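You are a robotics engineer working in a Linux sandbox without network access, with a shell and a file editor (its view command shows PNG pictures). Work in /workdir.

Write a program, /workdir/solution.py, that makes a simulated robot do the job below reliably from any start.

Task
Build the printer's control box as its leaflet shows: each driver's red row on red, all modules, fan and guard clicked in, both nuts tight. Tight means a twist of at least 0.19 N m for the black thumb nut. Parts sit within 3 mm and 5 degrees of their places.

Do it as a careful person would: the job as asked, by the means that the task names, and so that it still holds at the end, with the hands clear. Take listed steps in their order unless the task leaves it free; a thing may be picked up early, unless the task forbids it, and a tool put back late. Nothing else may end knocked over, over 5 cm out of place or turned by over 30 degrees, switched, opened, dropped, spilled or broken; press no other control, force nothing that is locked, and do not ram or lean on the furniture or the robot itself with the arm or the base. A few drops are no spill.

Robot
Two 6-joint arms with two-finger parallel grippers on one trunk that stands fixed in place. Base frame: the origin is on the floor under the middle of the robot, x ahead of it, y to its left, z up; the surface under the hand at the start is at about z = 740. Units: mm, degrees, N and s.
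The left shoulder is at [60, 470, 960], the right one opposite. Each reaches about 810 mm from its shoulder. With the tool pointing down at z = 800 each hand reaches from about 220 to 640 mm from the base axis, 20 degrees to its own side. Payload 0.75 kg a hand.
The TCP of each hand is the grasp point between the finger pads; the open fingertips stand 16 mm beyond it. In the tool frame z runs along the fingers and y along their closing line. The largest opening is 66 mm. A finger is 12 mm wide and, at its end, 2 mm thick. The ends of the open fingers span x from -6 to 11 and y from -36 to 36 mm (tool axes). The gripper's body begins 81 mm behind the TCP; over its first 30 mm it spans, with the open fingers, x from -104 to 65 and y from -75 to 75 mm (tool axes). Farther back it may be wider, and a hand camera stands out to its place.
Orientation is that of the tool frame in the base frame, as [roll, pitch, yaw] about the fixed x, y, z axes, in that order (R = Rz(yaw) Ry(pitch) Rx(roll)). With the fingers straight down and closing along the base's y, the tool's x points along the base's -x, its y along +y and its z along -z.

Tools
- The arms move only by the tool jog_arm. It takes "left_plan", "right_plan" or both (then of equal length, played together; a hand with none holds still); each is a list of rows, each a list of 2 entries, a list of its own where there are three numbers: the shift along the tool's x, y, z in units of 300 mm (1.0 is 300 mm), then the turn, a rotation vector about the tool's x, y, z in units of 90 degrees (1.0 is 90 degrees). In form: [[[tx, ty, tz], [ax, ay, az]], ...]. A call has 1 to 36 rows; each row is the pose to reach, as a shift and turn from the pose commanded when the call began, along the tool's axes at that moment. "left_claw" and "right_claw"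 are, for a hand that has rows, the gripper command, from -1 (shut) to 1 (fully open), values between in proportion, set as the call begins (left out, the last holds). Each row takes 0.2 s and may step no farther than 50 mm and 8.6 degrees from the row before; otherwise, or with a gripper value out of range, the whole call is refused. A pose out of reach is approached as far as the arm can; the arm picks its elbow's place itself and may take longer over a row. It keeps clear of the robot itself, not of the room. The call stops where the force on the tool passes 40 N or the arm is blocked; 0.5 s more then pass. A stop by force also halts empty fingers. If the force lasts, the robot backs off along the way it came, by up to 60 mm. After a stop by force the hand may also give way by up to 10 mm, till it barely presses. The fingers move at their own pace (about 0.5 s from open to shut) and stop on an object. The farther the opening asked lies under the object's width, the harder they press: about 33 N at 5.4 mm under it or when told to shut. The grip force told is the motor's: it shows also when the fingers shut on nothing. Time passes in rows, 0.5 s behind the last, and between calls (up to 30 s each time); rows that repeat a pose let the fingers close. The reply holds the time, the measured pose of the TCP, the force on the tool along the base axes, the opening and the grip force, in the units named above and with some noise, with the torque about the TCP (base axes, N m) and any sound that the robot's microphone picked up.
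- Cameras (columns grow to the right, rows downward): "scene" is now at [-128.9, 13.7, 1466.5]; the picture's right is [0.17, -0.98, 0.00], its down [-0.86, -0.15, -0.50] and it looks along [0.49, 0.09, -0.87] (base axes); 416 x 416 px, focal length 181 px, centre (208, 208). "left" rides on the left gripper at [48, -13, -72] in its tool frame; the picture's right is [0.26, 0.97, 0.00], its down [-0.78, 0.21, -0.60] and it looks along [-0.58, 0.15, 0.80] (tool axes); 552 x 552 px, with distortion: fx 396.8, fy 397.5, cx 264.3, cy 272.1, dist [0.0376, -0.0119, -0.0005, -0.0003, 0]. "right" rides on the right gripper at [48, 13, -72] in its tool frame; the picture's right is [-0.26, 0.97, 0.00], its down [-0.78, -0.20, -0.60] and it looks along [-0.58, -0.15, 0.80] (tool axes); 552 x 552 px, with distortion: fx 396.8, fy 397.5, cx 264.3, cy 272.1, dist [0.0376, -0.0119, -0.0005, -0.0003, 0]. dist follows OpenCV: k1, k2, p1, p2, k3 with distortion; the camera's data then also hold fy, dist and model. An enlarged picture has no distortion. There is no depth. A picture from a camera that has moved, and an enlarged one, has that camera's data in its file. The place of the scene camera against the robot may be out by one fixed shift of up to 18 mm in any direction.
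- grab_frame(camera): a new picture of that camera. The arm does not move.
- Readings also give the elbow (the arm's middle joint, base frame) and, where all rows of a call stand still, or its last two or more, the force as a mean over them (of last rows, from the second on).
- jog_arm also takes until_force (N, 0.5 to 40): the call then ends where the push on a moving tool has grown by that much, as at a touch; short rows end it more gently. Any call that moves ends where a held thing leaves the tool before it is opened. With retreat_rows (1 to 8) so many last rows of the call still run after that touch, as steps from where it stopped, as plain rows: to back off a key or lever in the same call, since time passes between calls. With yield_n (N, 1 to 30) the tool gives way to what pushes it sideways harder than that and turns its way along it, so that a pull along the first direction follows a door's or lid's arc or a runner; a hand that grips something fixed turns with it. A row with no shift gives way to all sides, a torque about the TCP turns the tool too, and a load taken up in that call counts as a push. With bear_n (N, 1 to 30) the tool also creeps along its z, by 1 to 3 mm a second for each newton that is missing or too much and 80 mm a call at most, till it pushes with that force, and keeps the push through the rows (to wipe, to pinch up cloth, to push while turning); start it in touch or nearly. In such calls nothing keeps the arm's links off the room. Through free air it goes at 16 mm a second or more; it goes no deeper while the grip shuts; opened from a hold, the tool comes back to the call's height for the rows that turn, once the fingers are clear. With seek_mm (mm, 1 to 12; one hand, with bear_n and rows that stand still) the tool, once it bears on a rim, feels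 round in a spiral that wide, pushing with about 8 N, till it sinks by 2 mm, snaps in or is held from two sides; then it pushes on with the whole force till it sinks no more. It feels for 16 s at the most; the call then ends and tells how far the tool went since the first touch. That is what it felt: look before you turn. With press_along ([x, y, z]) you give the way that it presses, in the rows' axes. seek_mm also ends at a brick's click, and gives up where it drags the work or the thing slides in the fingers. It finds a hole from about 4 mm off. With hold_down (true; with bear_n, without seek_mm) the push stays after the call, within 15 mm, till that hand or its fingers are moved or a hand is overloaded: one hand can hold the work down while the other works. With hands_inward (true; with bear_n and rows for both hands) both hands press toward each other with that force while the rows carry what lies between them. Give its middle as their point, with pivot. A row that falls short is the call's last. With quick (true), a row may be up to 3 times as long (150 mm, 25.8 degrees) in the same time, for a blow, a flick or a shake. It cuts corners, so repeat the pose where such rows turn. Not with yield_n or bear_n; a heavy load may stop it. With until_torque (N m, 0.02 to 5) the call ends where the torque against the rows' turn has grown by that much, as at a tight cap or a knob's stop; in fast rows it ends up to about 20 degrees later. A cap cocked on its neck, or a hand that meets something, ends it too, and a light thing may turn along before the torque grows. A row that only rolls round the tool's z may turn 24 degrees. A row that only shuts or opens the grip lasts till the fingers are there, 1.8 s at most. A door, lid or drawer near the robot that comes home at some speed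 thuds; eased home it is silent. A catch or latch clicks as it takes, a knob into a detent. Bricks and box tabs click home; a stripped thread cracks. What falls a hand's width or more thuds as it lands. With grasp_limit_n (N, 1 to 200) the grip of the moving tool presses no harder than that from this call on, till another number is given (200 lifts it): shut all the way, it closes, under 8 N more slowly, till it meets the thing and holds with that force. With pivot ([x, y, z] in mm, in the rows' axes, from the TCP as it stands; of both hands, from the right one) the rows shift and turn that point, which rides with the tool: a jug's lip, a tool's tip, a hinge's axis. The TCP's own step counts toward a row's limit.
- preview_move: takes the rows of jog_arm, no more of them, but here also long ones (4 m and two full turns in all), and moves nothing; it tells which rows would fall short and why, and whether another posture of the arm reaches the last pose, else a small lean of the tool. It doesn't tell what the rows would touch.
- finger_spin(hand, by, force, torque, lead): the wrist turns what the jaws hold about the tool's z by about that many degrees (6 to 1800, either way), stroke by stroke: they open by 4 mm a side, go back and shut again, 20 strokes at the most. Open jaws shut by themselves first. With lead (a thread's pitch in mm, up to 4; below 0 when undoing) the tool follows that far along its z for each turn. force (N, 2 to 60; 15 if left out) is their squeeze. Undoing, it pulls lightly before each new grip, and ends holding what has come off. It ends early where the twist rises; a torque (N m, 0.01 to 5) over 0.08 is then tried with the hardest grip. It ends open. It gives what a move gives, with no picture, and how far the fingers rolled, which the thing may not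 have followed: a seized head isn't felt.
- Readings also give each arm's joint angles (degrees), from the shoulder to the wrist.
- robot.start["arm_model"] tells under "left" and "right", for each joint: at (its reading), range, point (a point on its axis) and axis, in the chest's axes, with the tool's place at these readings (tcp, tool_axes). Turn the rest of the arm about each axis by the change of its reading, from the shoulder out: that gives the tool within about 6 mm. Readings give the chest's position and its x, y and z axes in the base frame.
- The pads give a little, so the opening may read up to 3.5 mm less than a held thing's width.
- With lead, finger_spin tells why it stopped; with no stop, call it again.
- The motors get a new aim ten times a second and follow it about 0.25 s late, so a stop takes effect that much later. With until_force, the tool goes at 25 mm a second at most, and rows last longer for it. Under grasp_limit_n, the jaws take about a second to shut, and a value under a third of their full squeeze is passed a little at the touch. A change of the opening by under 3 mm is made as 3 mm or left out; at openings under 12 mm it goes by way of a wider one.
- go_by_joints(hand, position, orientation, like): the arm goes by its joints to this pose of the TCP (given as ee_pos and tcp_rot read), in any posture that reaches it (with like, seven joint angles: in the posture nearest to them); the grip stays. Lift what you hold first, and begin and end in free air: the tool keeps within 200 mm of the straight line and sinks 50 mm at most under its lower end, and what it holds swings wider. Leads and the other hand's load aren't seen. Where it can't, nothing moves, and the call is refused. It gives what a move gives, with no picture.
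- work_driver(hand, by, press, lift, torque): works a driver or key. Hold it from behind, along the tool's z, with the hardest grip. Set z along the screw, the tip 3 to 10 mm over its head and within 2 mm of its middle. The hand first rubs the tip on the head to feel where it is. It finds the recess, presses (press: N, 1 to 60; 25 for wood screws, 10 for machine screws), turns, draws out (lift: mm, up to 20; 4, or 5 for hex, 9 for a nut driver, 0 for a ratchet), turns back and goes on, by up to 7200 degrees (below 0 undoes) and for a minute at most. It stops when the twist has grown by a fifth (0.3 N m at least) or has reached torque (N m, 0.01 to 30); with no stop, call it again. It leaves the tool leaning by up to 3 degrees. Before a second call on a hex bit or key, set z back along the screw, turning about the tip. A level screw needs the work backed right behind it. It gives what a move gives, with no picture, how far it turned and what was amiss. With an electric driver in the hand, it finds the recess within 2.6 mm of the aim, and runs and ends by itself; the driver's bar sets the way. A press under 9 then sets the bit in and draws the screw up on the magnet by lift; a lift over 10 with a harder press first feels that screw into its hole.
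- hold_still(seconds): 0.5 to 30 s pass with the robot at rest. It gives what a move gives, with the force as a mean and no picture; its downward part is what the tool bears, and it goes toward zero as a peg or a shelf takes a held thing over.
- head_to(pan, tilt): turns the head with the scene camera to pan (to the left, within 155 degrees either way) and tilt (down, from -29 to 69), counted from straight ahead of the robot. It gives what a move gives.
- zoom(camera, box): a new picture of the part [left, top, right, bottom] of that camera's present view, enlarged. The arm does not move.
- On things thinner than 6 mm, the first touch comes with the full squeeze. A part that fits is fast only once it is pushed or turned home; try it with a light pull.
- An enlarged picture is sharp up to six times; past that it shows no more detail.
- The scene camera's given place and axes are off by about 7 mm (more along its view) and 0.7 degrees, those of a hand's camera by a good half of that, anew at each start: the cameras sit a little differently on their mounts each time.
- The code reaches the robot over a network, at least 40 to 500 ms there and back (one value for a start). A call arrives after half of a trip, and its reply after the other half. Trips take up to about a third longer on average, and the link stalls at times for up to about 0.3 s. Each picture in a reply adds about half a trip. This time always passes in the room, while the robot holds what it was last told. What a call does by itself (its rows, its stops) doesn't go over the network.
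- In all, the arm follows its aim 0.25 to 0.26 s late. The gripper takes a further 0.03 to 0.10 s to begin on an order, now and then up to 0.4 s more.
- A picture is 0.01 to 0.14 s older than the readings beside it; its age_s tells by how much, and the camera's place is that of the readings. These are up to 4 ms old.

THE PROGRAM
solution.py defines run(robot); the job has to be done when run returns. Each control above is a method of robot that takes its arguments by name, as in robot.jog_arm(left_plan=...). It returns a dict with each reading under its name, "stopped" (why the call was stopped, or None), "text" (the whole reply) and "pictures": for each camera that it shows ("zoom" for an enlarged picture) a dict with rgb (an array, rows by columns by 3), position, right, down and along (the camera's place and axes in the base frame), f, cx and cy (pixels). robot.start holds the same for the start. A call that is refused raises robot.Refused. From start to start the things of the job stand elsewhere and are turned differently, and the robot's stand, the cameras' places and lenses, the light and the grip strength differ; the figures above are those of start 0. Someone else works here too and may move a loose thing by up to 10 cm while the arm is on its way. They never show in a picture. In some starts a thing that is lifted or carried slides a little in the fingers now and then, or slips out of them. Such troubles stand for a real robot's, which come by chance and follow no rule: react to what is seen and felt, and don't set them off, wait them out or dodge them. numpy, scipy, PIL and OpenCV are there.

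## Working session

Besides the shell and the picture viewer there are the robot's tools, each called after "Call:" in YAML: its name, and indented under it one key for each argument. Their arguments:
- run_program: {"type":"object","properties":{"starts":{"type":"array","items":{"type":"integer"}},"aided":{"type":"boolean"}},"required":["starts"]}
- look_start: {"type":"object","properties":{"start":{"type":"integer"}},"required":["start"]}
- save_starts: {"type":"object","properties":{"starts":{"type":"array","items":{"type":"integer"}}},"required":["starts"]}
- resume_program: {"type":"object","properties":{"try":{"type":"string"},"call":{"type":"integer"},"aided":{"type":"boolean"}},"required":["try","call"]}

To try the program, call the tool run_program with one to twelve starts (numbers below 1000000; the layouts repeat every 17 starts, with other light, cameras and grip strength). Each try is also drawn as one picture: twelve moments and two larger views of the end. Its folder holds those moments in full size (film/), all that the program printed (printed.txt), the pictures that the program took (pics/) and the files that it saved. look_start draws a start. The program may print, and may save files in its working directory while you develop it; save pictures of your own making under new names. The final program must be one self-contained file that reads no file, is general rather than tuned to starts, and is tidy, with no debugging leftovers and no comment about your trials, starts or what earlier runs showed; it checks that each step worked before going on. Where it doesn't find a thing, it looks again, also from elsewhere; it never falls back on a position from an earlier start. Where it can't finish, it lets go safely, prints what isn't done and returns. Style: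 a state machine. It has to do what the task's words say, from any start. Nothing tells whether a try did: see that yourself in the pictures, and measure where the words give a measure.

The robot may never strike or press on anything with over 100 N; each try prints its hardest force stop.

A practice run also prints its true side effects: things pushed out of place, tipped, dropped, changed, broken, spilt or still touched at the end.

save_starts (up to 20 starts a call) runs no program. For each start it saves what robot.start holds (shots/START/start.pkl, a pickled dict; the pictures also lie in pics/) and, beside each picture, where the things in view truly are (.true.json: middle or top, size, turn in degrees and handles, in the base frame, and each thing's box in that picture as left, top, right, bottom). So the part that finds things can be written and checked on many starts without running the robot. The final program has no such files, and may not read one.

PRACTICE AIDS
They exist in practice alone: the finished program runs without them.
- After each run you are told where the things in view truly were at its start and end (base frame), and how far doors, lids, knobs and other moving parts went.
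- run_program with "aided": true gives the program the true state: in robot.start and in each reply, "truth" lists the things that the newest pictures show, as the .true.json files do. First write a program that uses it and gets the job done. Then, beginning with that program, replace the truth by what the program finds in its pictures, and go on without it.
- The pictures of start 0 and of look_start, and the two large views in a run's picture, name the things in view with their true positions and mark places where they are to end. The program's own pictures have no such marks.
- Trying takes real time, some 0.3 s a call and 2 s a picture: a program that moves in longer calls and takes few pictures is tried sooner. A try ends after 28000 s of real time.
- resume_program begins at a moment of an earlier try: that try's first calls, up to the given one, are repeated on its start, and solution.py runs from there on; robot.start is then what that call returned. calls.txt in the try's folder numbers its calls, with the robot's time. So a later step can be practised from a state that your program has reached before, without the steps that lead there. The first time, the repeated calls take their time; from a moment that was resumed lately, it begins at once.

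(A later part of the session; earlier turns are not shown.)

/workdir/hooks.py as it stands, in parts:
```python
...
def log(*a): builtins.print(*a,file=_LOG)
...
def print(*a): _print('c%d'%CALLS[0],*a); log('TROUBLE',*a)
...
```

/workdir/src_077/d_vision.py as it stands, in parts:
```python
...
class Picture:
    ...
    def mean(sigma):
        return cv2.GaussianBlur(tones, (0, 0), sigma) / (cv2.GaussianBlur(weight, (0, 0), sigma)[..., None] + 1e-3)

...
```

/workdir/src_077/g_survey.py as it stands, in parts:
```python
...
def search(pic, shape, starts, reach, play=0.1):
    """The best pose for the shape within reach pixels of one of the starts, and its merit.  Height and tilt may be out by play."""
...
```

Call:
run_program:
  starts: [141,142,143,144,145,146,147,148,149,150,151,152]

```text
start 141: the program ran to its end; ended at 1838 s after 924 calls; force stops 0; side effects: none; picture: runs/077_start141/film.png
truly, at the start (base frame, mm): steel base plate middle [471.0, 76.0, 775.0], turned -96.0 degrees; main board middle [455.0, 333.0, 766.0], turned -91.0 degrees; vented hood middle [642.0, 315.0, 772.0], turned -90.0 degrees; spacer sleeve middle [608.0, -30.0, 766.0], turned 107.0 degrees; motor driver middle [531.0, -117.0, 761.0], turned -88.0 degrees; motor driver middle [533.0, -157.0, 761.0], turned -88.0 degrees; motor driver middle [534.0, -197.0, 761.0], turned -88.0 degrees; motor driver middle [488.0, -199.0, 761.0], turned -88.0 degrees; radio module middle [484.0, -79.0, 757.0], turned -88.0 degrees; heat sink middle [485.0, -119.0, 758.0], turned -88.0 degrees; heater relay middle [487.0, -159.0, 759.0], turned -88.0 degrees; terminal block middle [438.0, -80.0, 759.0], turned -88.0 degrees; terminal block middle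 [439.0, -120.0, 759.0], turned -88.0 degrees; red blade fuse middle [441.0, -160.0, 760.0], turned -88.0 degrees; yellow blade fuse middle [442.0, -200.0, 760.0], turned -88.0 degrees; cooling fan middle [607.0, 137.0, 750.0], turned -109.0 degrees
truly, at the end (base frame, mm): steel base plate middle [291.0, 69.0, 775.0], turned -97.0 degrees; main board middle [291.0, 68.0, 770.0], turned -97.0 degrees; vented hood middle [290.0, 68.0, 780.0], turned -98.0 degrees; spacer sleeve middle [302.0, 148.0, 780.0], turned 153.0 degrees; terminal block middle [257.0, 135.0, 772.0], turned -97.0 degrees; terminal block middle [253.0, 103.0, 772.0], turned -97.0 degrees; cooling fan middle [290.0, 68.0, 813.0], turned 171.0 degrees; fan guard middle [290.0, 68.0, 821.0], turned -8.0 degrees; black thumb nut middle [281.0, -11.0, 810.0], turned 101.0 degrees; black thumb nut middle [301.0, 148.0, 810.0], turned 115.0 degrees; poppy pane middle [433.0, -430.0, 792.0], turned -90.0 degrees; poppy pane middle [469.0, -430.0, 792.0], turned -90.0 degrees; poppy pane middle [505.0, -430.0, 792.0], turned -90.0 degrees; lantern base middle [485.0, -590.0, 760.0], turned -90.0 degrees; panel rack middle [485.0, -430.0, 750.0], turned -90.0 degrees; poppy pane middle [537.0, -430.0, 792.0], turned -90.0 degrees
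c924 The control box is built.
done 3507s

start 142: the program ran to its end; ended at 1817 s after 900 calls; force stops 0; side effects: none; picture: runs/077_start142/film.png
truly, at the start (base frame, mm): steel base plate middle [448.0, 78.0, 775.0], turned -97.0 degrees; main board middle [499.0, 356.0, 766.0], turned -93.0 degrees; vented hood middle [685.0, 330.0, 772.0], turned -75.0 degrees; spacer sleeve middle [619.0, -53.0, 766.0], turned 79.0 degrees; spacer sleeve middle [609.0, -104.0, 766.0], turned 79.0 degrees; motor driver middle [462.0, -115.0, 761.0], turned -64.0 degrees; motor driver middle [479.0, -151.0, 761.0], turned -64.0 degrees; motor driver middle [497.0, -187.0, 761.0], turned -64.0 degrees; motor driver middle [514.0, -223.0, 761.0], turned -64.0 degrees; motor driver middle [473.0, -243.0, 761.0], turned -64.0 degrees; radio module middle [420.0, -135.0, 757.0], turned -64.0 degrees; heat sink middle [438.0, -171.0, 758.0], turned -64.0 degrees; heater relay middle [455.0, -207.0, 759.0], turned -64.0 degrees; terminal block middle [379.0, -155.0, 759.0], turned -64.0 degrees; terminal block middle [396.0, -191.0, 759.0], turned -64.0 degrees; red blade fuse middle [414.0, -227.0, 760.0], turned -64.0 degrees
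truly, at the end (base frame, mm): steel base plate middle [297.0, 66.0, 775.0], turned -93.0 degrees; main board middle [298.0, 66.0, 770.0], turned -92.0 degrees; vented hood middle [297.0, 67.0, 780.0], turned -93.0 degrees; spacer sleeve middle [302.0, 146.0, 780.0], turned 107.0 degrees; motor driver middle [342.0, 122.0, 774.0], turned -92.0 degrees; motor driver middle [341.0, 93.0, 774.0], turned -92.0 degrees; radio module middle [299.0, 107.0, 769.0], turned -92.0 degrees; terminal block middle [258.0, 129.0, 772.0], turned -92.0 degrees; cooling fan middle [297.0, 67.0, 813.0], turned 177.0 degrees; fan guard middle [297.0, 67.0, 821.0], turned -93.0 degrees; black thumb nut middle [293.0, -14.0, 810.0], turned 113.0 degrees; black thumb nut middle [301.0, 146.0, 810.0], turned 112.0 degrees; poppy pane middle [434.0, -430.0, 792.0], turned -90.0 degrees; poppy pane middle [470.0, -430.0, 792.0], turned -90.0 degrees; poppy pane middle [506.0, -430.0, 792.0], turned -90.0 degrees; lantern base middle [485.0, -590.0, 760.0], turned -90.0 degrees
c900 The control box is built.
done 3419s

start 143: the program ran to its end; ended at 1856 s after 985 calls; force stops 0; side effects: none; picture: runs/077_start143/film.png
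truly, at the start (base frame, mm): steel base plate middle [481.0, 65.0, 775.0], turned -95.0 degrees; main board middle [435.0, 359.0, 766.0], turned -105.0 degrees; vented hood middle [690.0, 342.0, 772.0], turned -87.0 degrees; spacer sleeve middle [638.0, -21.0, 766.0], turned 68.0 degrees; spacer sleeve middle [618.0, -70.0, 766.0], turned 68.0 degrees; motor driver middle [496.0, -127.0, 761.0], turned -111.0 degrees; motor driver middle [481.0, -165.0, 761.0], turned -111.0 degrees; motor driver middle [467.0, -202.0, 761.0], turned -111.0 degrees; motor driver middle [453.0, -240.0, 761.0], turned -111.0 degrees; motor driver middle [410.0, -223.0, 761.0], turned -111.0 degrees; radio module middle [453.0, -111.0, 757.0], turned -111.0 degrees; heat sink middle [438.0, -148.0, 758.0], turned -111.0 degrees; heater relay middle [424.0, -186.0, 759.0], turned -111.0 degrees; terminal block middle [410.0, -95.0, 759.0], turned -111.0 degrees; terminal block middle [395.0, -132.0, 759.0], turned -111.0 degrees; red blade fuse middle [381.0, -169.0, 760.0], turned -111.0 degrees
truly, at the end (base frame, mm): steel base plate middle [299.0, 58.0, 775.0], turned -92.0 degrees; main board middle [299.0, 57.0, 770.0], turned -91.0 degrees; vented hood middle [298.0, 57.0, 780.0], turned -92.0 degrees; spacer sleeve middle [302.0, 138.0, 780.0], turned 99.0 degrees; spacer sleeve middle [296.0, -21.0, 780.0], turned 147.0 degrees; heat sink middle [299.0, 57.0, 771.0], turned -90.0 degrees; terminal block middle [258.0, 121.0, 772.0], turned -91.0 degrees; terminal block middle [258.0, 89.0, 772.0], turned -90.0 degrees; red blade fuse middle [256.0, 28.0, 772.0], turned -91.0 degrees; cooling fan middle [298.0, 57.0, 813.0], turned 178.0 degrees; fan guard middle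 [298.0, 57.0, 821.0], turned -1.0 degrees; black thumb nut middle [296.0, -22.0, 810.0], turned 75.0 degrees; black thumb nut middle [301.0, 138.0, 810.0], turned 142.0 degrees; poppy pane middle [434.0, -430.0, 792.0], turned -90.0 degrees; poppy pane middle [470.0, -430.0, 792.0], turned -90.0 degrees; poppy pane middle [506.0, -430.0, 792.0], turned -90.0 degrees
c985 The control box is built.
done 3506s

start 144: the program ran to its end; ended at 1848 s after 970 calls; force stops 0; side effects: none; picture: runs/077_start144/film.png
truly, at the start (base frame, mm): steel base plate middle [485.0, 76.0, 775.0], turned -86.0 degrees; main board middle [428.0, 322.0, 766.0], turned -108.0 degrees; vented hood middle [642.0, 315.0, 772.0], turned -90.0 degrees; spacer sleeve middle [643.0, -45.0, 766.0], turned 62.0 degrees; motor driver middle [386.0, -79.0, 761.0], turned -84.0 degrees; motor driver middle [390.0, -119.0, 761.0], turned -84.0 degrees; motor driver middle [394.0, -158.0, 761.0], turned -84.0 degrees; motor driver middle [398.0, -198.0, 761.0], turned -84.0 degrees; radio module middle [340.0, -83.0, 757.0], turned -84.0 degrees; cooling fan middle [609.0, 171.0, 750.0], turned -100.0 degrees; fan guard middle [637.0, 80.0, 745.0], turned -119.0 degrees; black thumb nut middle [487.0, -232.0, 747.0], turned 127.0 degrees; poppy pane middle [433.0, -430.0, 792.0], turned -90.0 degrees; poppy pane middle [469.0, -430.0, 792.0], turned -90.0 degrees; poppy pane middle [505.0, -430.0, 792.0], turned -90.0 degrees; module holder middle [346.0, -143.0, 748.0], turned -84.0 degrees
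truly, at the end (base frame, mm): steel base plate middle [301.0, 69.0, 775.0], turned -85.0 degrees; main board middle [301.0, 68.0, 770.0], turned -85.0 degrees; vented hood middle [300.0, 70.0, 780.0], turned -85.0 degrees; spacer sleeve middle [295.0, 148.0, 780.0], turned 79.0 degrees; motor driver middle [338.0, 130.0, 774.0], turned -85.0 degrees; motor driver middle [340.0, 101.0, 774.0], turned -85.0 degrees; radio module middle [297.0, 110.0, 770.0], turned -82.0 degrees; cooling fan middle [300.0, 70.0, 813.0], turned -176.0 degrees; fan guard middle [300.0, 70.0, 821.0], turned 94.0 degrees; black thumb nut middle [308.0, -11.0, 810.0], turned 128.0 degrees; poppy pane middle [433.0, -430.0, 792.0], turned -90.0 degrees; poppy pane middle [469.0, -430.0, 792.0], turned -90.0 degrees; poppy pane middle [505.0, -430.0, 792.0], turned -90.0 degrees; lantern base middle [485.0, -590.0, 760.0], turned -90.0 degrees; panel rack middle [485.0, -430.0, 750.0], turned -90.0 degrees; poppy pane middle [537.0, -430.0, 792.0], turned -90.0 degrees
c970 The control box is built.
done 3672s

start 145: the program ran to its end; ended at 1971 s after 981 calls; force stops 0; side effects: none; picture: runs/077_start145/film.png
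truly, at the start (base frame, mm): steel base plate middle [466.0, 96.0, 775.0], turned -89.0 degrees; main board middle [467.0, 319.0, 766.0], turned -104.0 degrees; vented hood middle [642.0, 315.0, 772.0], turned -90.0 degrees; spacer sleeve middle [582.0, 0.0, 766.0], turned 87.0 degrees; spacer sleeve middle [579.0, -52.0, 766.0], turned 87.0 degrees; motor driver middle [432.0, -108.0, 761.0], turned -59.0 degrees; motor driver middle [453.0, -142.0, 761.0], turned -59.0 degrees; motor driver middle [473.0, -177.0, 761.0], turned -59.0 degrees; motor driver middle [494.0, -211.0, 761.0], turned -59.0 degrees; motor driver middle [455.0, -235.0, 761.0], turned -59.0 degrees; radio module middle [393.0, -132.0, 757.0], turned -59.0 degrees; heat sink middle [413.0, -166.0, 758.0], turned -59.0 degrees; heater relay middle [434.0, -201.0, 759.0], turned -59.0 degrees; terminal block middle [353.0, -156.0, 759.0], turned -59.0 degrees; terminal block middle [374.0, -190.0, 759.0], turned -59.0 degrees; red blade fuse middle [395.0, -224.0, 760.0], turned -59.0 degrees
truly, at the end (base frame, mm): steel base plate middle [293.0, 59.0, 775.0], turned -84.0 degrees; main board middle [293.0, 58.0, 770.0], turned -84.0 degrees; vented hood middle [293.0, 58.0, 780.0], turned -84.0 degrees; spacer sleeve middle [285.0, 138.0, 780.0], turned 35.0 degrees; spacer sleeve middle [301.0, -20.0, 780.0], turned 156.0 degrees; motor driver middle [328.0, 120.0, 774.0], turned -83.0 degrees; motor driver middle [331.0, 92.0, 774.0], turned -83.0 degrees; radio module middle [288.0, 100.0, 769.0], turned -84.0 degrees; cooling fan middle [293.0, 58.0, 813.0], turned -84.0 degrees; fan guard middle [293.0, 58.0, 821.0], turned -83.0 degrees; black thumb nut middle [285.0, 139.0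, 810.0], turned 140.0 degrees; black thumb nut middle [301.0, -21.0, 810.0], turned 104.0 degrees; poppy pane middle [433.0, -430.0, 792.0], turned -90.0 degrees; poppy pane middle [469.0, -430.0, 792.0], turned -90.0 degrees; poppy pane middle [505.0, -430.0, 792.0], turned -90.0 degrees; lantern base middle [485.0, -590.0, 760.0], turned -90.0 degrees
c981 The control box is built.
done 4020s

start 146: the program ran to its end; ended at 1734 s after 906 calls; force stops 0; side effects: none; picture: runs/077_start146/film.png
truly, at the start (base frame, mm): steel base plate middle [479.0, 74.0, 775.0], turned -93.0 degrees; main board middle [391.0, 338.0, 766.0], turned -61.0 degrees; vented hood middle [642.0, 315.0, 772.0], turned -90.0 degrees; spacer sleeve middle [605.0, -36.0, 766.0], turned 101.0 degrees; spacer sleeve middle [615.0, -87.0, 766.0], turned 101.0 degrees; motor driver middle [472.0, -103.0, 761.0], turned -72.0 degrees; motor driver middle [485.0, -141.0, 761.0], turned -72.0 degrees; motor driver middle [497.0, -179.0, 761.0], turned -72.0 degrees; motor driver middle [509.0, -217.0, 761.0], turned -72.0 degrees; motor driver middle [466.0, -231.0, 761.0], turned -72.0 degrees; radio module middle [429.0, -117.0, 757.0], turned -72.0 degrees; heat sink middle [441.0, -155.0, 758.0], turned -72.0 degrees; heater relay middle [453.0, -193.0, 759.0], turned -72.0 degrees; terminal block middle [385.0, -131.0, 759.0], turned -72.0 degrees; terminal block middle [397.0, -169.0, 759.0], turned -72.0 degrees; red blade fuse middle [410.0, -207.0, 760.0], turned -72.0 degrees
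truly, at the end (base frame, mm): steel base plate middle [307.0, 47.0, 775.0], turned -91.0 degrees; main board middle [307.0, 47.0, 770.0], turned -90.0 degrees; vented hood middle [306.0, 48.0, 780.0], turned -91.0 degrees; spacer sleeve middle [308.0, 127.0, 780.0], turned 139.0 degrees; spacer sleeve middle [306.0, -32.0, 780.0], turned -179.0 degrees; radio module middle [307.0, 88.0, 769.0], turned -90.0 degrees; heat sink middle [307.0, 47.0, 771.0], turned -90.0 degrees; terminal block middle [265.0, 109.0, 772.0], turned -90.0 degrees; cooling fan middle [306.0, 48.0, 813.0], turned 0.0 degrees; fan guard middle [306.0, 48.0, 821.0], turned -90.0 degrees; black thumb nut middle [306.0, -33.0, 810.0], turned 84.0 degrees; black thumb nut middle [308.0, 127.0, 810.0], turned 113.0 degrees; poppy pane middle [433.0, -430.0, 792.0], turned -90.0 degrees; poppy pane middle [469.0, -430.0, 792.0], turned -90.0 degrees; poppy pane middle [505.0, -430.0, 792.0], turned -90.0 degrees; board rest middle [391.0, 338.0, 747.0], turned -61.0 degrees
c906 The control box is built.
done 3364s

start 147: the program ran to its end; ended at 2205 s after 949 calls; force stops 0; side effects: none; picture: runs/077_start147/film.png
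truly, at the start (base frame, mm): steel base plate middle [465.0, 70.0, 775.0], turned -94.0 degrees; main board middle [347.0, 300.0, 766.0], turned -107.0 degrees; vented hood middle [631.0, 330.0, 772.0], turned -89.0 degrees; spacer sleeve middle [674.0, -55.0, 766.0], turned 65.0 degrees; spacer sleeve middle [653.0, -103.0, 766.0], turned 65.0 degrees; motor driver middle [513.0, -150.0, 761.0], turned -112.0 degrees; motor driver middle [498.0, -187.0, 761.0], turned -112.0 degrees; motor driver middle [483.0, -224.0, 761.0], turned -112.0 degrees; motor driver middle [468.0, -261.0, 761.0], turned -112.0 degrees; motor driver middle [425.0, -244.0, 761.0], turned -112.0 degrees; radio module middle [471.0, -133.0, 757.0], turned -112.0 degrees; heat sink middle [456.0, -170.0, 758.0], turned -112.0 degrees; heater relay middle [441.0, -207.0, 759.0], turned -112.0 degrees; terminal block middle [428.0, -115.0, 759.0], turned -112.0 degrees; terminal block middle [413.0, -152.0, 759.0], turned -112.0 degrees; red blade fuse middle [398.0, -189.0, 760.0], turned -112.0 degrees
truly, at the end (base frame, mm): steel base plate middle [301.0, 37.0, 775.0], turned -94.0 degrees; main board middle [301.0, 36.0, 770.0], turned -94.0 degrees; vented hood middle [300.0, 36.0, 780.0], turned -94.0 degrees; spacer sleeve middle [307.0, 116.0, 780.0], turned 97.0 degrees; spacer sleeve middle [296.0, -43.0, 780.0], turned 143.0 degrees; heat sink middle [301.0, 36.0, 771.0], turned -94.0 degrees; terminal block middle [263.0, 100.0, 772.0], turned -94.0 degrees; terminal block middle [261.0, 69.0, 772.0], turned -93.0 degrees; cooling fan middle [300.0, 36.0, 813.0], turned -93.0 degrees; fan guard middle [300.0, 36.0, 821.0], turned 86.0 degrees; black thumb nut middle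 [307.0, 116.0, 810.0], turned 133.0 degrees; black thumb nut middle [296.0, -43.0, 810.0], turned 115.0 degrees; poppy pane middle [433.0, -430.0, 792.0], turned -90.0 degrees; poppy pane middle [469.0, -430.0, 792.0], turned -90.0 degrees; poppy pane middle [505.0, -430.0, 792.0], turned -90.0 degrees; lantern base middle [485.0, -590.0, 760.0], turned -90.0 degrees
c949 The control box is built.
done 4240s

start 148: the program ran to its end; ended at 1933 s after 967 calls; force stops 0; side effects: none; picture: runs/077_start148/film.png
truly, at the start (base frame, mm): steel base plate middle [480.0, 63.0, 775.0], turned -91.0 degrees; main board middle [428.0, 355.0, 766.0], turned -104.0 degrees; vented hood middle [671.0, 326.0, 772.0], turned -85.0 degrees; spacer sleeve middle [563.0, -109.0, 766.0], turned 91.0 degrees; spacer sleeve middle [564.0, -161.0, 766.0], turned 91.0 degrees; motor driver middle [487.0, -108.0, 761.0], turned -98.0 degrees; motor driver middle [481.0, -148.0, 761.0], turned -98.0 degrees; motor driver middle [476.0, -188.0, 761.0], turned -98.0 degrees; motor driver middle [471.0, -227.0, 761.0], turned -98.0 degrees; motor driver middle [425.0, -221.0, 761.0], turned -98.0 degrees; radio module middle [441.0, -102.0, 757.0], turned -98.0 degrees; heat sink middle [436.0, -142.0, 758.0], turned -98.0 degrees; heater relay middle [430.0, -181.0, 759.0], turned -98.0 degrees; terminal block middle [395.0, -96.0, 759.0], turned -98.0 degrees; terminal block middle [390.0, -136.0, 759.0], turned -98.0 degrees; red blade fuse middle [385.0, -175.0, 760.0], turned -98.0 degrees
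truly, at the end (base frame, mm): steel base plate middle [301.0, 50.0, 775.0], turned -92.0 degrees; main board middle [301.0, 49.0, 770.0], turned -92.0 degrees; vented hood middle [301.0, 50.0, 780.0], turned -92.0 degrees; spacer sleeve middle [305.0, 130.0, 780.0], turned 137.0 degrees; terminal block middle [261.0, 112.0, 772.0], turned -91.0 degrees; terminal block middle [260.0, 80.0, 772.0], turned -91.0 degrees; red blade fuse middle [258.0, 20.0, 772.0], turned -92.0 degrees; cooling fan middle [301.0, 50.0, 813.0], turned 176.0 degrees; fan guard middle [301.0, 50.0, 821.0], turned -3.0 degrees; black thumb nut middle [304.0, 129.0, 810.0], turned 64.0 degrees; black thumb nut middle [298.0, -30.0, 810.0], turned 127.0 degrees; poppy pane middle [434.0, -430.0, 792.0], turned -90.0 degrees; poppy pane middle [470.0, -430.0, 792.0], turned -90.0 degrees; poppy pane middle [506.0, -430.0, 792.0], turned -90.0 degrees; lantern base middle [485.0, -590.0, 760.0], turned -90.0 degrees; board rest middle [428.0, 355.0, 747.0], turned -104.0 degrees
c967 The control box is built.
done 3531s

start 149: the program ran to its end; ended at 1956 s after 889 calls; force stops 0; side effects: none; picture: runs/077_start149/film.png
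truly, at the start (base frame, mm): steel base plate middle [479.0, 67.0, 775.0], turned -83.0 degrees; main board middle [373.0, 297.0, 766.0], turned -94.0 degrees; vented hood middle [642.0, 315.0, 772.0], turned -90.0 degrees; spacer sleeve middle [642.0, -87.0, 766.0], turned 96.0 degrees; motor driver middle [521.0, -135.0, 761.0], turned -116.0 degrees; motor driver middle [503.0, -171.0, 761.0], turned -116.0 degrees; motor driver middle [486.0, -207.0, 761.0], turned -116.0 degrees; motor driver middle [468.0, -243.0, 761.0], turned -116.0 degrees; motor driver middle [427.0, -223.0, 761.0], turned -116.0 degrees; radio module middle [479.0, -115.0, 757.0], turned -116.0 degrees; heat sink middle [462.0, -151.0, 758.0], turned -116.0 degrees; heater relay middle [444.0, -187.0, 759.0], turned -116.0 degrees; terminal block middle [438.0, -95.0, 759.0], turned -116.0 degrees; terminal block middle [420.0, -131.0, 759.0], turned -116.0 degrees; red blade fuse middle [403.0, -167.0, 760.0], turned -116.0 degrees; yellow blade fuse middle [386.0, -203.0, 760.0], turned -116.0 degrees
truly, at the end (base frame, mm): steel base plate middle [306.0, 42.0, 775.0], turned -87.0 degrees; main board middle [306.0, 42.0, 770.0], turned -86.0 degrees; vented hood middle [306.0, 42.0, 780.0], turned -87.0 degrees; radio module middle [303.0, 83.0, 770.0], turned -86.0 degrees; terminal block middle [260.0, 101.0, 772.0], turned -86.0 degrees; cooling fan middle [306.0, 42.0, 813.0], turned -86.0 degrees; fan guard middle [306.0, 42.0, 821.0], turned 93.0 degrees; black thumb nut middle [310.0, -38.0, 810.0], turned 105.0 degrees; black thumb nut middle [301.0, 122.0, 810.0], turned 95.0 degrees; poppy pane middle [434.0, -430.0, 792.0], turned -90.0 degrees; poppy pane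 middle [470.0, -430.0, 792.0], turned -90.0 degrees; poppy pane middle [506.0, -430.0, 792.0], turned -90.0 degrees; lantern base middle [485.0, -590.0, 760.0], turned -90.0 degrees; board rest middle [373.0, 297.0, 747.0], turned -94.0 degrees; panel rack middle [485.0, -430.0, 750.0], turned -90.0 degrees; poppy pane middle [537.0, -430.0, 792.0], turned -90.0 degrees
c889 The control box is built.
done 3808s

start 150: the program ran to its end; ended at 1822 s after 951 calls; force stops 0; side effects: none; picture: runs/077_start150/film.png
truly, at the start (base frame, mm): steel base plate middle [468.0, 81.0, 775.0], turned -95.0 degrees; main board middle [400.0, 346.0, 766.0], turned -112.0 degrees; vented hood middle [628.0, 318.0, 772.0], turned -90.0 degrees; spacer sleeve middle [642.0, -39.0, 766.0], turned 68.0 degrees; spacer sleeve middle [623.0, -87.0, 766.0], turned 68.0 degrees; motor driver middle [423.0, -88.0, 761.0], turned -59.0 degrees; motor driver middle [444.0, -122.0, 761.0], turned -59.0 degrees; motor driver middle [465.0, -156.0, 761.0], turned -59.0 degrees; motor driver middle [485.0, -191.0, 761.0], turned -59.0 degrees; motor driver middle [446.0, -214.0, 761.0], turned -59.0 degrees; radio module middle [384.0, -112.0, 757.0], turned -59.0 degrees; heat sink middle [405.0, -146.0, 758.0], turned -59.0 degrees; heater relay middle [425.0, -180.0, 759.0], turned -59.0 degrees; terminal block middle [345.0, -136.0, 759.0], turned -59.0 degrees; terminal block middle [365.0, -170.0, 759.0], turned -59.0 degrees; red blade fuse middle [386.0, -204.0, 760.0], turned -59.0 degrees
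truly, at the end (base frame, mm): steel base plate middle [308.0, 60.0, 775.0], turned -89.0 degrees; main board middle [309.0, 60.0, 770.0], turned -89.0 degrees; vented hood middle [308.0, 60.0, 780.0], turned -89.0 degrees; spacer sleeve middle [307.0, 141.0, 780.0], turned 101.0 degrees; motor driver middle [349.0, 119.0, 774.0], turned -87.0 degrees; radio module middle [308.0, 102.0, 769.0], turned -88.0 degrees; heat sink middle [309.0, 60.0, 771.0], turned -88.0 degrees; terminal block middle [265.0, 121.0, 772.0], turned -88.0 degrees; cooling fan middle [308.0, 60.0, 813.0], turned 2.0 degrees; fan guard middle [308.0, 60.0, 821.0], turned 3.0 degrees; black thumb nut middle [306.0, 140.0, 810.0], turned 102.0 degrees; black thumb nut middle [310.0, -20.0, 810.0], turned 108.0 degrees; poppy pane middle [433.0, -430.0, 792.0], turned -90.0 degrees; poppy pane middle [469.0, -430.0, 792.0], turned -90.0 degrees; poppy pane middle [505.0, -430.0, 792.0], turned -90.0 degrees; board rest middle [400.0, 346.0, 747.0], turned -112.0 degrees
c951 The control box is built.
done 3552s

start 151: the program ran to its end; ended at 1745 s after 896 calls; force stops 0; side effects: none; picture: runs/077_start151/film.png
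truly, at the start (base frame, mm): steel base plate middle [461.0, 99.0, 775.0], turned -96.0 degrees; main board middle [372.0, 330.0, 766.0], turned -69.0 degrees; vented hood middle [649.0, 369.0, 772.0], turned -101.0 degrees; spacer sleeve middle [612.0, -35.0, 766.0], turned 91.0 degrees; motor driver middle [488.0, -92.0, 761.0], turned -111.0 degrees; motor driver middle [473.0, -130.0, 761.0], turned -111.0 degrees; motor driver middle [459.0, -167.0, 761.0], turned -111.0 degrees; motor driver middle [445.0, -204.0, 761.0], turned -111.0 degrees; motor driver middle [402.0, -188.0, 761.0], turned -111.0 degrees; radio module middle [445.0, -76.0, 757.0], turned -111.0 degrees; heat sink middle [430.0, -113.0, 758.0], turned -111.0 degrees; heater relay middle [416.0, -150.0, 759.0], turned -111.0 degrees; terminal block middle [402.0, -59.0, 759.0], turned -111.0 degrees; terminal block middle [387.0, -97.0, 759.0], turned -111.0 degrees; red blade fuse middle [373.0, -134.0, 760.0], turned -111.0 degrees; cooling fan middle [653.0, 207.0, 750.0], turned -111.0 degrees
truly, at the end (base frame, mm): steel base plate middle [300.0, 93.0, 775.0], turned -93.0 degrees; main board middle [300.0, 93.0, 770.0], turned -92.0 degrees; vented hood middle [300.0, 93.0, 780.0], turned -93.0 degrees; spacer sleeve middle [304.0, 173.0, 780.0], turned 133.0 degrees; motor driver middle [343.0, 120.0, 774.0], turned -92.0 degrees; radio module middle [302.0, 134.0, 769.0], turned -92.0 degrees; heat sink middle [300.0, 93.0, 771.0], turned -92.0 degrees; heater relay middle [298.0, 51.0, 773.0], turned -92.0 degrees; terminal block middle [260.0, 156.0, 772.0], turned -92.0 degrees; terminal block middle [259.0, 124.0, 772.0], turned -93.0 degrees; red blade fuse middle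 [257.0, 64.0, 772.0], turned -92.0 degrees; cooling fan middle [300.0, 93.0, 813.0], turned 176.0 degrees; fan guard middle [300.0, 93.0, 821.0], turned -93.0 degrees; black thumb nut middle [296.0, 13.0, 810.0], turned 101.0 degrees; black thumb nut middle [304.0, 173.0, 810.0], turned 150.0 degrees; poppy pane middle [433.0, -430.0, 792.0], turned -90.0 degrees
c896 The control box is built.
done 3276s

start 152: the program ran to its end; ended at 1875 s after 972 calls; force stops 0; side effects: none; picture: runs/077_start152/film.png
truly, at the start (base frame, mm): steel base plate middle [452.0, 62.0, 775.0], turned -91.0 degrees; main board middle [437.0, 329.0, 766.0], turned -72.0 degrees; vented hood middle [648.0, 360.0, 772.0], turned -77.0 degrees; spacer sleeve middle [610.0, -23.0, 766.0], turned 92.0 degrees; spacer sleeve middle [612.0, -75.0, 766.0], turned 92.0 degrees; motor driver middle [535.0, -131.0, 761.0], turned -87.0 degrees; motor driver middle [537.0, -171.0, 761.0], turned -87.0 degrees; motor driver middle [540.0, -211.0, 761.0], turned -87.0 degrees; motor driver middle [542.0, -251.0, 761.0], turned -87.0 degrees; motor driver middle [496.0, -253.0, 761.0], turned -87.0 degrees; radio module middle [489.0, -133.0, 757.0], turned -87.0 degrees; heat sink middle [491.0, -173.0, 758.0], turned -87.0 degrees; heater relay middle [494.0, -213.0, 759.0], turned -87.0 degrees; terminal block middle [443.0, -136.0, 759.0], turned -87.0 degrees; terminal block middle [445.0, -176.0, 759.0], turned -87.0 degrees; red blade fuse middle [448.0, -216.0, 760.0], turned -87.0 degrees
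truly, at the end (base frame, mm): steel base plate middle [304.0, 32.0, 775.0], turned -90.0 degrees; main board middle [304.0, 31.0, 770.0], turned -90.0 degrees; vented hood middle [304.0, 32.0, 780.0], turned -91.0 degrees; spacer sleeve middle [304.0, 111.0, 780.0], turned 140.0 degrees; radio module middle [304.0, 72.0, 769.0], turned -90.0 degrees; terminal block middle [262.0, 93.0, 772.0], turned -90.0 degrees; cooling fan middle [304.0, 32.0, 813.0], turned 178.0 degrees; fan guard middle [304.0, 32.0, 821.0], turned -91.0 degrees; black thumb nut middle [304.0, -48.0, 810.0], turned 83.0 degrees; black thumb nut middle [304.0, 112.0, 810.0], turned 134.0 degrees; poppy pane middle [433.0, -430.0, 792.0], turned -90.0 degrees; poppy pane middle [469.0, -430.0, 792.0], turned -90.0 degrees; poppy pane middle [505.0, -430.0, 792.0], turned -90.0 degrees; lantern base middle [485.0, -590.0, 760.0], turned -90.0 degrees; panel rack middle [485.0, -430.0, 750.0], turned -90.0 degrees; poppy pane middle [537.0, -430.0, 792.0], turned -90.0 degrees
c946 fan guard: it is not seen in the fingers
c972 The control box is built.
done 3665s
```

```bash
cd /workdir && cat > R <<'EOF'
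#!/bin/bash
for r in runs/$1_start*; do echo "$r snaps $(grep -c 'heard:.*snap' $r/log.txt) pops $(grep -c 'heard:.*pop' $r/log.txt) thuds $(grep -c 'heard:.*thud' $r/log.txt) other: $(grep 'heard:' $r/log.txt | grep -v -c 'snap\|pop\|thud') backoffs $(grep -c '^-- back_off' $r/log.txt) twists $(grep -B1 '^-- release .* nut' $r/log.txt | grep -o 'twist .*' | cut -c7-10 | tr '\n' ' ') | $(grep -E '^-- (retry|recover|put_back|refind|search|fetch|rake|set_down)' $r/log.txt | cut -c4- | sort | uniq -c | tr -s ' ' | tr '\n' ';')"; done
EOF
chmod +x R; ./R 077; awk '/^-- approach fan guard/{p=1} p' runs/077_start152/log.txt | grep -v '^== ' | cut -c1-150 | grep -v ' slide ' | head -60
```

```text
runs/077_start141 snaps 14 pops 0 thuds 0 other: 0 backoffs 4 twists 0.38 0.46  |  1 fetch fan guard ; 1 retry left sleeve ; 1 search fan guard ;
runs/077_start142 snaps 14 pops 0 thuds 0 other: 0 backoffs 2 twists 0.44 0.36  |  1 retry left nut ;
runs/077_start143 snaps 14 pops 0 thuds 0 other: 0 backoffs 13 twists 0.43 0.44  |  1 retry fan guard ;
runs/077_start144 snaps 14 pops 0 thuds 0 other: 0 backoffs 6 twists 0.40 0.39  |  1 put_back main board ; 2 retry main board ;
runs/077_start145 snaps 14 pops 0 thuds 0 other: 0 backoffs 6 twists 0.37 0.46  |  1 retry driver 1 ; 2 retry main board ; 1 search right nut ;
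runs/077_start146 snaps 14 pops 0 thuds 0 other: 0 backoffs 4 twists 0.37 0.37  |  1 fetch fan guard ; 1 search fan guard ; 1 search right nut ;
runs/077_start147 snaps 14 pops 0 thuds 0 other: 0 backoffs 7 twists 0.38 0.41  |  1 retry left sleeve ;
runs/077_start148 snaps 14 pops 0 thuds 0 other: 0 backoffs 11 twists 0.37 0.41  |  1 fetch fan guard ; 3 retry driver 1 ; 1 search fan guard ; 1 search hood ;
runs/077_start149 snaps 14 pops 0 thuds 0 other: 0 backoffs 2 twists 0.37 0.38  | 
runs/077_start150 snaps 14 pops 0 thuds 0 other: 0 backoffs 10 twists 0.43 0.43  |  1 fetch fan guard ; 1 retry hood ; 1 search fan guard ;
runs/077_start151 snaps 14 pops 0 thuds 0 other: 0 backoffs 2 twists 0.37 0.37  |  1 fetch fan guard ; 1 retry left sleeve ; 1 search fan guard ;
runs/077_start152 snaps 14 pops 0 thuds 0 other: 0 backoffs 9 twists 0.37 0.46  |  1 recover fan guard ; 1 retry fan guard ; 2 retry main board ;
-- approach fan guard l tilt 30  
 c916 l move err [-1.02  0.73  0.71  0.13  0.31  0.19] F[ 4. -5.  6.] gap 58.9/0
   v362 c917 look doubt 20 share 0.79 moved [ 0.25  1.92 -0.85  0.03  0.18  0.04] 0.3s
-- choose fan guard  @3331s
-- approach fan guard l tilt 30  
 c918 l move err [ 0.52 -1.9  -2.68  0.09  0.02  0.14] F[ 4. -3.  5.] gap 58.9/0
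   v363 c919 look doubt 20 share 0.78 moved [-0.03 -0.06 -1.    0.03  0.22 -0.02] 0.3s
 c920 l move err [-1.89 -0.33  0.93 -0.14 -0.08 -0.24] F[-19.  19.   4.] gap 58.9/0
   v364 c921 look doubt 3 share 0.74 moved [ 0.37 -0.01 -0.82  0.07  0.24  0.06] 0.3s
-- grasp fan guard  
 c925 l rest  F[-16.  14.   0.] gap 44.5/33
-- lift fan guard  
 c926 l move err [-1.14  1.68 -5.79  0.73  0.69  0.12] F[-3.  2. -7.] gap 44.5/33
   v365 c927 look_in_hand doubt 2 share 0.24 moved [ 0.09  1.02 -0.78  0.19 -1.37  0.3 ] 0.4s
   v366 c927 look_in_hand doubt 2 share 0.72 moved [-0.22  0.32 -1.62  0.16  0.    0.11] 0.2s
-- carry fan guard  
 c928 l move err [-0.13  3.14  0.89 -0.91 -0.87 -0.31] F[  4. -15.  -3.] gap 44.5/33
   v367 c929 look_in_hand doubt 2 share 0.78 moved [ 0.33 -0.06 -0.28  0.14  0.22  0.18] 0.3s
   v368 c929 look doubt 10 share 0.63 moved [-1.17  0.19  0.46 -0.27  0.56 -0.01] 0.2s
-- offer fan guard  
 c930 l move err [-0.88 -1.94 -0.96  0.25  0.28  0.1 ] proud [-9.07  2.55 27.79] F[-4. 14.  2.] gap 44.5/33
   v369 c931 look_in_hand doubt 2 share 0.78 moved [ 0.39 -0.07 -0.36  0.13  0.27  0.15] 0.4s
   v370 c931 look doubt 2 share 0.50 moved [-0.22 -0.09  0.84 -0.1   0.02 -0.3 ] 0.0s
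 c935 l close_in miss [ 0.55 -0.64  0.04] askew [-0.04  0.91  0.24] proud [-0.63 -0.56  6.66] F[-5. 13.  4.] gap 44.5/33
-- press fan guard  
 c937 l wiggle 8 proud [ 0.81 -0.24  5.77] F[-1.  6.  9.] gap 44.5/33
 c938 l wiggle 12 proud [ 0.65 -0.56  5.26] F[-3. 11. 11.] gap 44.5/33
 c939 l wiggle 16 proud [ 0.61 -0.58  5.45] F[-0.  2. 16.] gap 44.5/33
 c940 l wiggle 20 proud [ 0.41 -0.71  5.24] F[ 2. -4. 20.] gap 44.5/33
 c941 l wiggle 24 proud [-0.65 -2.22  1.07] F[  4. -11.  20.] gap 44.5/33
 c942 l wiggle 28 proud [-0.55 -2.43  0.93] F[ 2. -2. 26.] gap 44.5/33
-- retry fan guard  
-- back_off fan guard  
 c943 l rest  proud [ 0.08 -2.77  1.45] F[-1.  6. -1.] gap 44.5/33
 c944 l move err [ 0.34 -0.27  1.6  -0.16  0.02 -0.42] proud [ 0.48 -2.44 26.6 ] F[-0.  2. -9.] gap 44.5/33
-- offer fan guard  
 c945 l move err [-1.33  0.52 -1.14  0.17  0.08  0.27] proud [-11.55   2.36  27.57] F[-4. 13.  2.] gap 44.5/33
   v371 c946 look_in_hand doubt 2 share 0.31 moved [ 0.1  -0.12 -0.77  0.16 -0.43  0.19] 0.5s
   v372 c946 look_in_hand doubt 2 share 0.27 moved [ 0.55  0.14 -0.13  0.11 -0.6  -1.25] 0.3s
   v373 c946 look_in_hand doubt 2 share 0.29 moved [-1.03  0.16  0.    0.27 -2.21 -1.5 ] 0.4s
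   v374 c946 look_in_hand doubt 3 share 0.32 moved [-0.   -0.15 -0.93  0.43 -0.55  0.27] 0.5s
   v375 c946 look_in_hand doubt 3 share 0.22 moved [ 0.26 -0.09 -1.77 -1.01 -0.05  0.91] 0.4s
   v376 c946 look_in_hand doubt 8 share 0.30 moved [ 0.23 -0.01  0.65  0.74 -4.38 -1.55] 0.4s
TROUBLE fan guard: it is not seen in the fingers
-- recover fan guard  
 c947 l rest  proud [-10.26   3.65  28.2 ] F[ 0. -0. -2.] gap 44.5/33
 c948 l rest  proud [-10.16   3.65  28.4 ] F[-2.  8. -4.] gap 44.5/33
 c949 l move err [-0.11 -0.02  0.24 -0.17 -0.06  0.15] proud [-10.07   3.55  46.65] F[-0.  3. -8.] gap 44.5/33
   v377 c950 look_in_hand doubt 2 share 0.30 moved [ 0.07 -0.12 -0.73  0.09 -0.2   0.  ] 0.4s
   v378 c950 look_in_hand doubt 2 share 0.28 moved [ 1.08  0.06 -0.28 -0.01 -1.52 -1.07] 0.3s
   v379 c950 look_in_hand doubt 2 share 0.26 moved [-0.92  0.05  0.06  0.21 -2.37 -1.07] 0.3s
   v380 c950 look_in_hand doubt 3 share 0.39 moved [-0.53 -0.14 -1.1   0.07 -6.62  0.1 ] 0.3s
   v381 c950 look_in_hand doubt 3 share 0.27 moved [-1.37  0.27 -2.08 -1.52 -3.73 -0.29] 0.3s
   v382 c950 look_in_hand doubt 8 share 0.75 moved [ -1.98   0.     0.11   0.23 -12.43   0.21] 0.4s
-- carry fan guard  
 c951 l move err [ 0.53 -0.31 -0.09  0.02 -0.32 -0.35] F[-0.  1. -8.] gap 44.5/33
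   v383 c952 look_in_hand doubt 2 share 0.77 moved [ 0.08 -0.03 -0.12  0.05  0.08  0.06] 0.6s
   v384 c952 look doubt 10 share 0.60 moved [ 0.15 -0.03  0.49 -0.3   0.72  0.43] 0.3s
-- offer fan guard  
 c953 l move err [-0.31 -0.09 -0.46  0.18  0.13  0.14] proud [-11.8    1.89  28.32] F[-6. 14.  1.] gap 44.5/34
```

```bash
cd /workdir && cat > p2.py <<'EOF'
import re,glob,collections,sys
import numpy as np
np.set_printoptions(precision=1,suppress=True,linewidth=200)
R=[]
for f in sorted(sum([glob.glob('runs/%s_start*/log.txt'%r) for r in sys.argv[2:]],[])):
    cur=None;ci=None;arm=''
    for l in open(f):
        if l.startswith('-- approach'): arm=' '.join(l.split()[-3:])
        m=re.search(r'close_in.*askew \[(.*?)\] proud \[(.*?)\]',l)
        if m: ci=np.array(m[2].split(),float); ask=np.array(m[1].split(),float)
        if l.startswith('-- press'): cur=[f[5:17],l[9:].strip(),[],None,ci,arm,ask]; continue
        if cur is None: continue
        m=re.search(r'wiggle (\S+) proud \[(.*?)\]',l)
        if m: cur[2].append(np.array(m[2].split(),float))
        if l.startswith('-- '): cur[3]=l.split()[1]; R.append(cur); cur=None
if sys.argv[1]=='all':
    G=collections.defaultdict(list)
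    for r in R:
        if r[3]=='release': G[r[1]].append(np.r_[r[4],r[2][-1]])
    for k,v in G.items(): print(k,len(v),np.mean(v,0),np.std(v,0))
else:
  for r in R:
    if sys.argv[1] in r[1] and r[2]: print(r[0],r[5],r[3],'aim',r[4],'ask',r[6],'first',r[2][0],'last',r[2][-1],len(r[2]))
EOF
python p2.py all 065 076 077; python p2.py guard 076 077
```

```text
driver 1 36 [0.2 0.2 7.1 0.8 0.1 0.9] [0.6 0.6 1.  0.8 0.6 0.2]
driver 2 36 [ 0.3  0.2  6.9  0.6 -0.   0.9] [0.5 0.4 0.6 0.6 0.5 0.3]
driver 3 35 [ 0.2  0.1  6.7  0.4 -0.2  0.5] [0.5 0.4 0.6 0.6 0.3 0.4]
driver 4 35 [ 0.2  0.2  6.8  0.2 -0.2  0.4] [0.5 0.4 0.7 0.6 0.5 0.4]
driver 5 35 [ 0.3  0.2  6.6  0.  -0.2 -0.1] [0.5 0.4 0.5 0.4 0.3 0.4]
heater relay 35 [-0.   0.1  7.3  0.5 -0.4  1. ] [0.4 0.2 0.4 0.7 0.4 0.5]
heat sink 35 [ 0.2  0.1  3.9 -0.1  0.1 -0.5] [0.4 0.3 0.7 0.5 0.4 0.3]
radio module 35 [ 0.   0.3  6.8  0.8 -0.1 -0.1] [0.5 0.3 0.4 0.5 0.5 0.3]
yellow fuse 35 [ 0.3  0.2  7.3  0.4  0.  -0.2] [0.5 0.3 0.4 0.7 0.5 0.5]
red fuse 35 [ 0.1  0.2  7.4  0.3 -0.1 -0.4] [0.5 0.3 0.4 0.7 0.5 0.5]
left terminal block 35 [ 0.2  0.1  6.6 -0.1 -0.4 -0.7] [0.6 0.3 0.7 0.6 0.5 0.4]
right terminal block 35 [ 0.2  0.2  6.6 -0.3 -0.3 -0.4] [0.6 0.4 0.8 0.6 0.3 0.4]
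fan 34 [-0.3  0.2  8.4  0.3  0.3 -0.3] [0.4 0.4 0.5 0.4 0.5 0.5]
fan guard 33 [-0.4  0.2  7.   0.4  0.4 -0.6] [0.5 0.4 0.5 0.6 0.4 0.4]
076_start129 l tilt 30 release aim [-0.8 -0.3  5.4] ask [-0.6 -0.1  0. ] first [-0.5  0.   0.6] last [-0.1  0.3 -0.6] 3
076_start130 l tilt 6 release aim [-0.1 -0.2  7.2] ask [-0.8 -0.1 -0.2] first [-0.9  0.2  0.7] last [-0.9  0.3 -0.2] 3
076_start131 l tilt 30 release aim [-0.6 -0.   6.3] ask [-0.2 -0.3 -0.3] first [-0.6  0.6  2.7] last [-0.3  1.  -1.4] 4
076_start132 l tilt 18 release aim [ 0.  -0.7  7.2] ask [ 0.5 -0.6 -0.1] first [ 0.4 -0.4  1.5] last [ 0.6 -0.  -0.7] 4
076_start133 l tilt 30 release aim [-0.6  0.1  6.7] ask [ 0.  -0.2 -0.2] first [-0.2 -0.   0.8] last [ 0.2  0.2 -0.7] 4
076_start134 l tilt 30 release aim [-1.1  0.5  7.3] ask [-0.2  0.1  0.1] first [-0.6  0.1  1.8] last [-0.3  0.5 -0.4] 4
076_start135 l tilt 30 retry aim [-0.6  0.3  7.4] ask [-0.1  0.7  0.3] first [-0.2  0.3  5.7] last [-0.1 -0.7  0.8] 6
076_start135 l tilt 30 retry aim [-0.8 -0.3  5.1] ask [  0.7 -11.2  -0.2] first [ 0.1 -1.   2.5] last [ 0.1 -1.8  1.5] 6
076_start135 l tilt 30 retry aim [-0.3 -0.3  7.2] ask [ 0.5 -2.4 -0.3] first [ 0.2 -1.2  4.8] last [-0.  -2.1  1.2] 6
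076_start135 l tilt 30 retry aim [0.1 1.4 7.9] ask [ 0.7 -9.1  0.3] first [-0.7 -0.8  1.9] last [-0.7 -0.8  1.9] 1
076_start135 l tilt 30 release aim [-1.8  0.4  7.4] ask [-0.1 -0.8  0.6] first [-0.3 -0.3  1.5] last [ 0.3 -0.  -0.1] 4
076_start136 l tilt 18 release aim [-0.  -0.4  7.1] ask [ 1.8  0.4 -0.1] first [ 0.8 -0.3  1.9] last [ 1.1  0.6 -0.7] 5
076_start137 l tilt 21 release aim [ 0.  -0.2  6.7] ask [ 0.5 -0.5 -0.3] first [ 0.9 -0.7  6. ] last [ 1.4  0.1 -0.6] 5
076_start138 l tilt 21 release aim [-1.2  0.2  6.4] ask [-0.1 -0.1 -0.3] first [1.  0.1 3. ] last [ 1.3  0.4 -0.7] 3
076_start139 l tilt 21 release aim [-0.3  0.4  7.5] ask [-0.3 -0.9 -0. ] first [ 1.3 -0.4  2.9] last [ 1.6  0.3 -0.5] 3
076_start140 l tilt 30 release aim [-0.5  0.5  6.5] ask [-0.2 -0.1 -0.1] first [-0.2  0.1  0.7] last [ 0.3  0.2 -0.8] 3
077_start141 l tilt 30 release aim [-0.4 -0.5  7.4] ask [-0.5  0.1 -0.1] first [-0.4  0.3  3.4] last [-0.1  0.9 -0.7] 5
077_start142 l tilt 12 release aim [-0.9  0.2  7.1] ask [1.1 0.1 0.2] first [0.6 0.4 5.1] last [ 0.8  0.4 -0.5] 5
077_start143 l tilt 30 retry aim [0.  0.1 6.7] ask [-0.4  0.9 -0.8] first [0.6 0.2 6.2] last [-0.3 -2.8  1.8] 4
077_start143 l tilt 30 release aim [-0.6  0.   6.5] ask [0.5 0.1 0.7] first [-0.3 -0.2  0.2] last [-0.1  0.5 -1.1] 3
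077_start144 l tilt 12 release aim [-0.5  0.1  8. ] ask [0.8 0.1 0.3] first [0.6 0.7 5.4] last [ 1.2  0.1 -0.2] 5
077_start145 l tilt 30 release aim [0.4 0.3 7.6] ask [-0.6 -0.1 -0.1] first [-0.1  0.2  0.4] last [ 0.1  0.7 -0.6] 4
077_start146 l tilt 30 release aim [0.3 1.1 7.8] ask [-0.2  0.3  0.2] first [-0.4 -0.2  1.2] last [ 0.  -0.2 -0.1] 3
077_start147 l tilt 21 release aim [0.4 0.3 7.6] ask [ 0.6 -0.4 -0.2] first [ 1.3 -0.3  2.1] last [ 0.8  0.2 -0.2] 4
077_start148 l tilt 30 release aim [-1.   0.   6.7] ask [-0.2  0.3  0.2] first [0.1 0.3 5.4] last [ 0.1  1.  -0.5] 3
077_start149 l tilt 21 release aim [-0.3  0.2  7.1] ask [ 1.   0.3 -0.2] first [ 0.8 -0.1  2.4] last [ 1.1  0.2 -0.5] 4
077_start150 l tilt 30 release aim [-0.8  0.3  6.5] ask [ 0.   0.  -0.5] first [-0.6  0.2  1.3] last [-0.   0.3 -0.8] 4
077_start151 l tilt 30 release aim [-0.6  0.4  6.2] ask [ 0.3 -0.   0.3] first [-0.2  0.5  2.5] last [-0.   0.8 -0.5] 3
077_start152 l tilt 30 retry aim [-0.6 -0.6  6.7] ask [-0.   0.9  0.2] first [ 0.8 -0.2  5.8] last [-0.6 -2.4  0.9] 6
077_start152 l tilt 30 release aim [-1.1 -0.1  7.4] ask [-0.   1.2  0.7] first [0.1 0.2 6. ] last [-0.4  1.5 -2. ] 6
```

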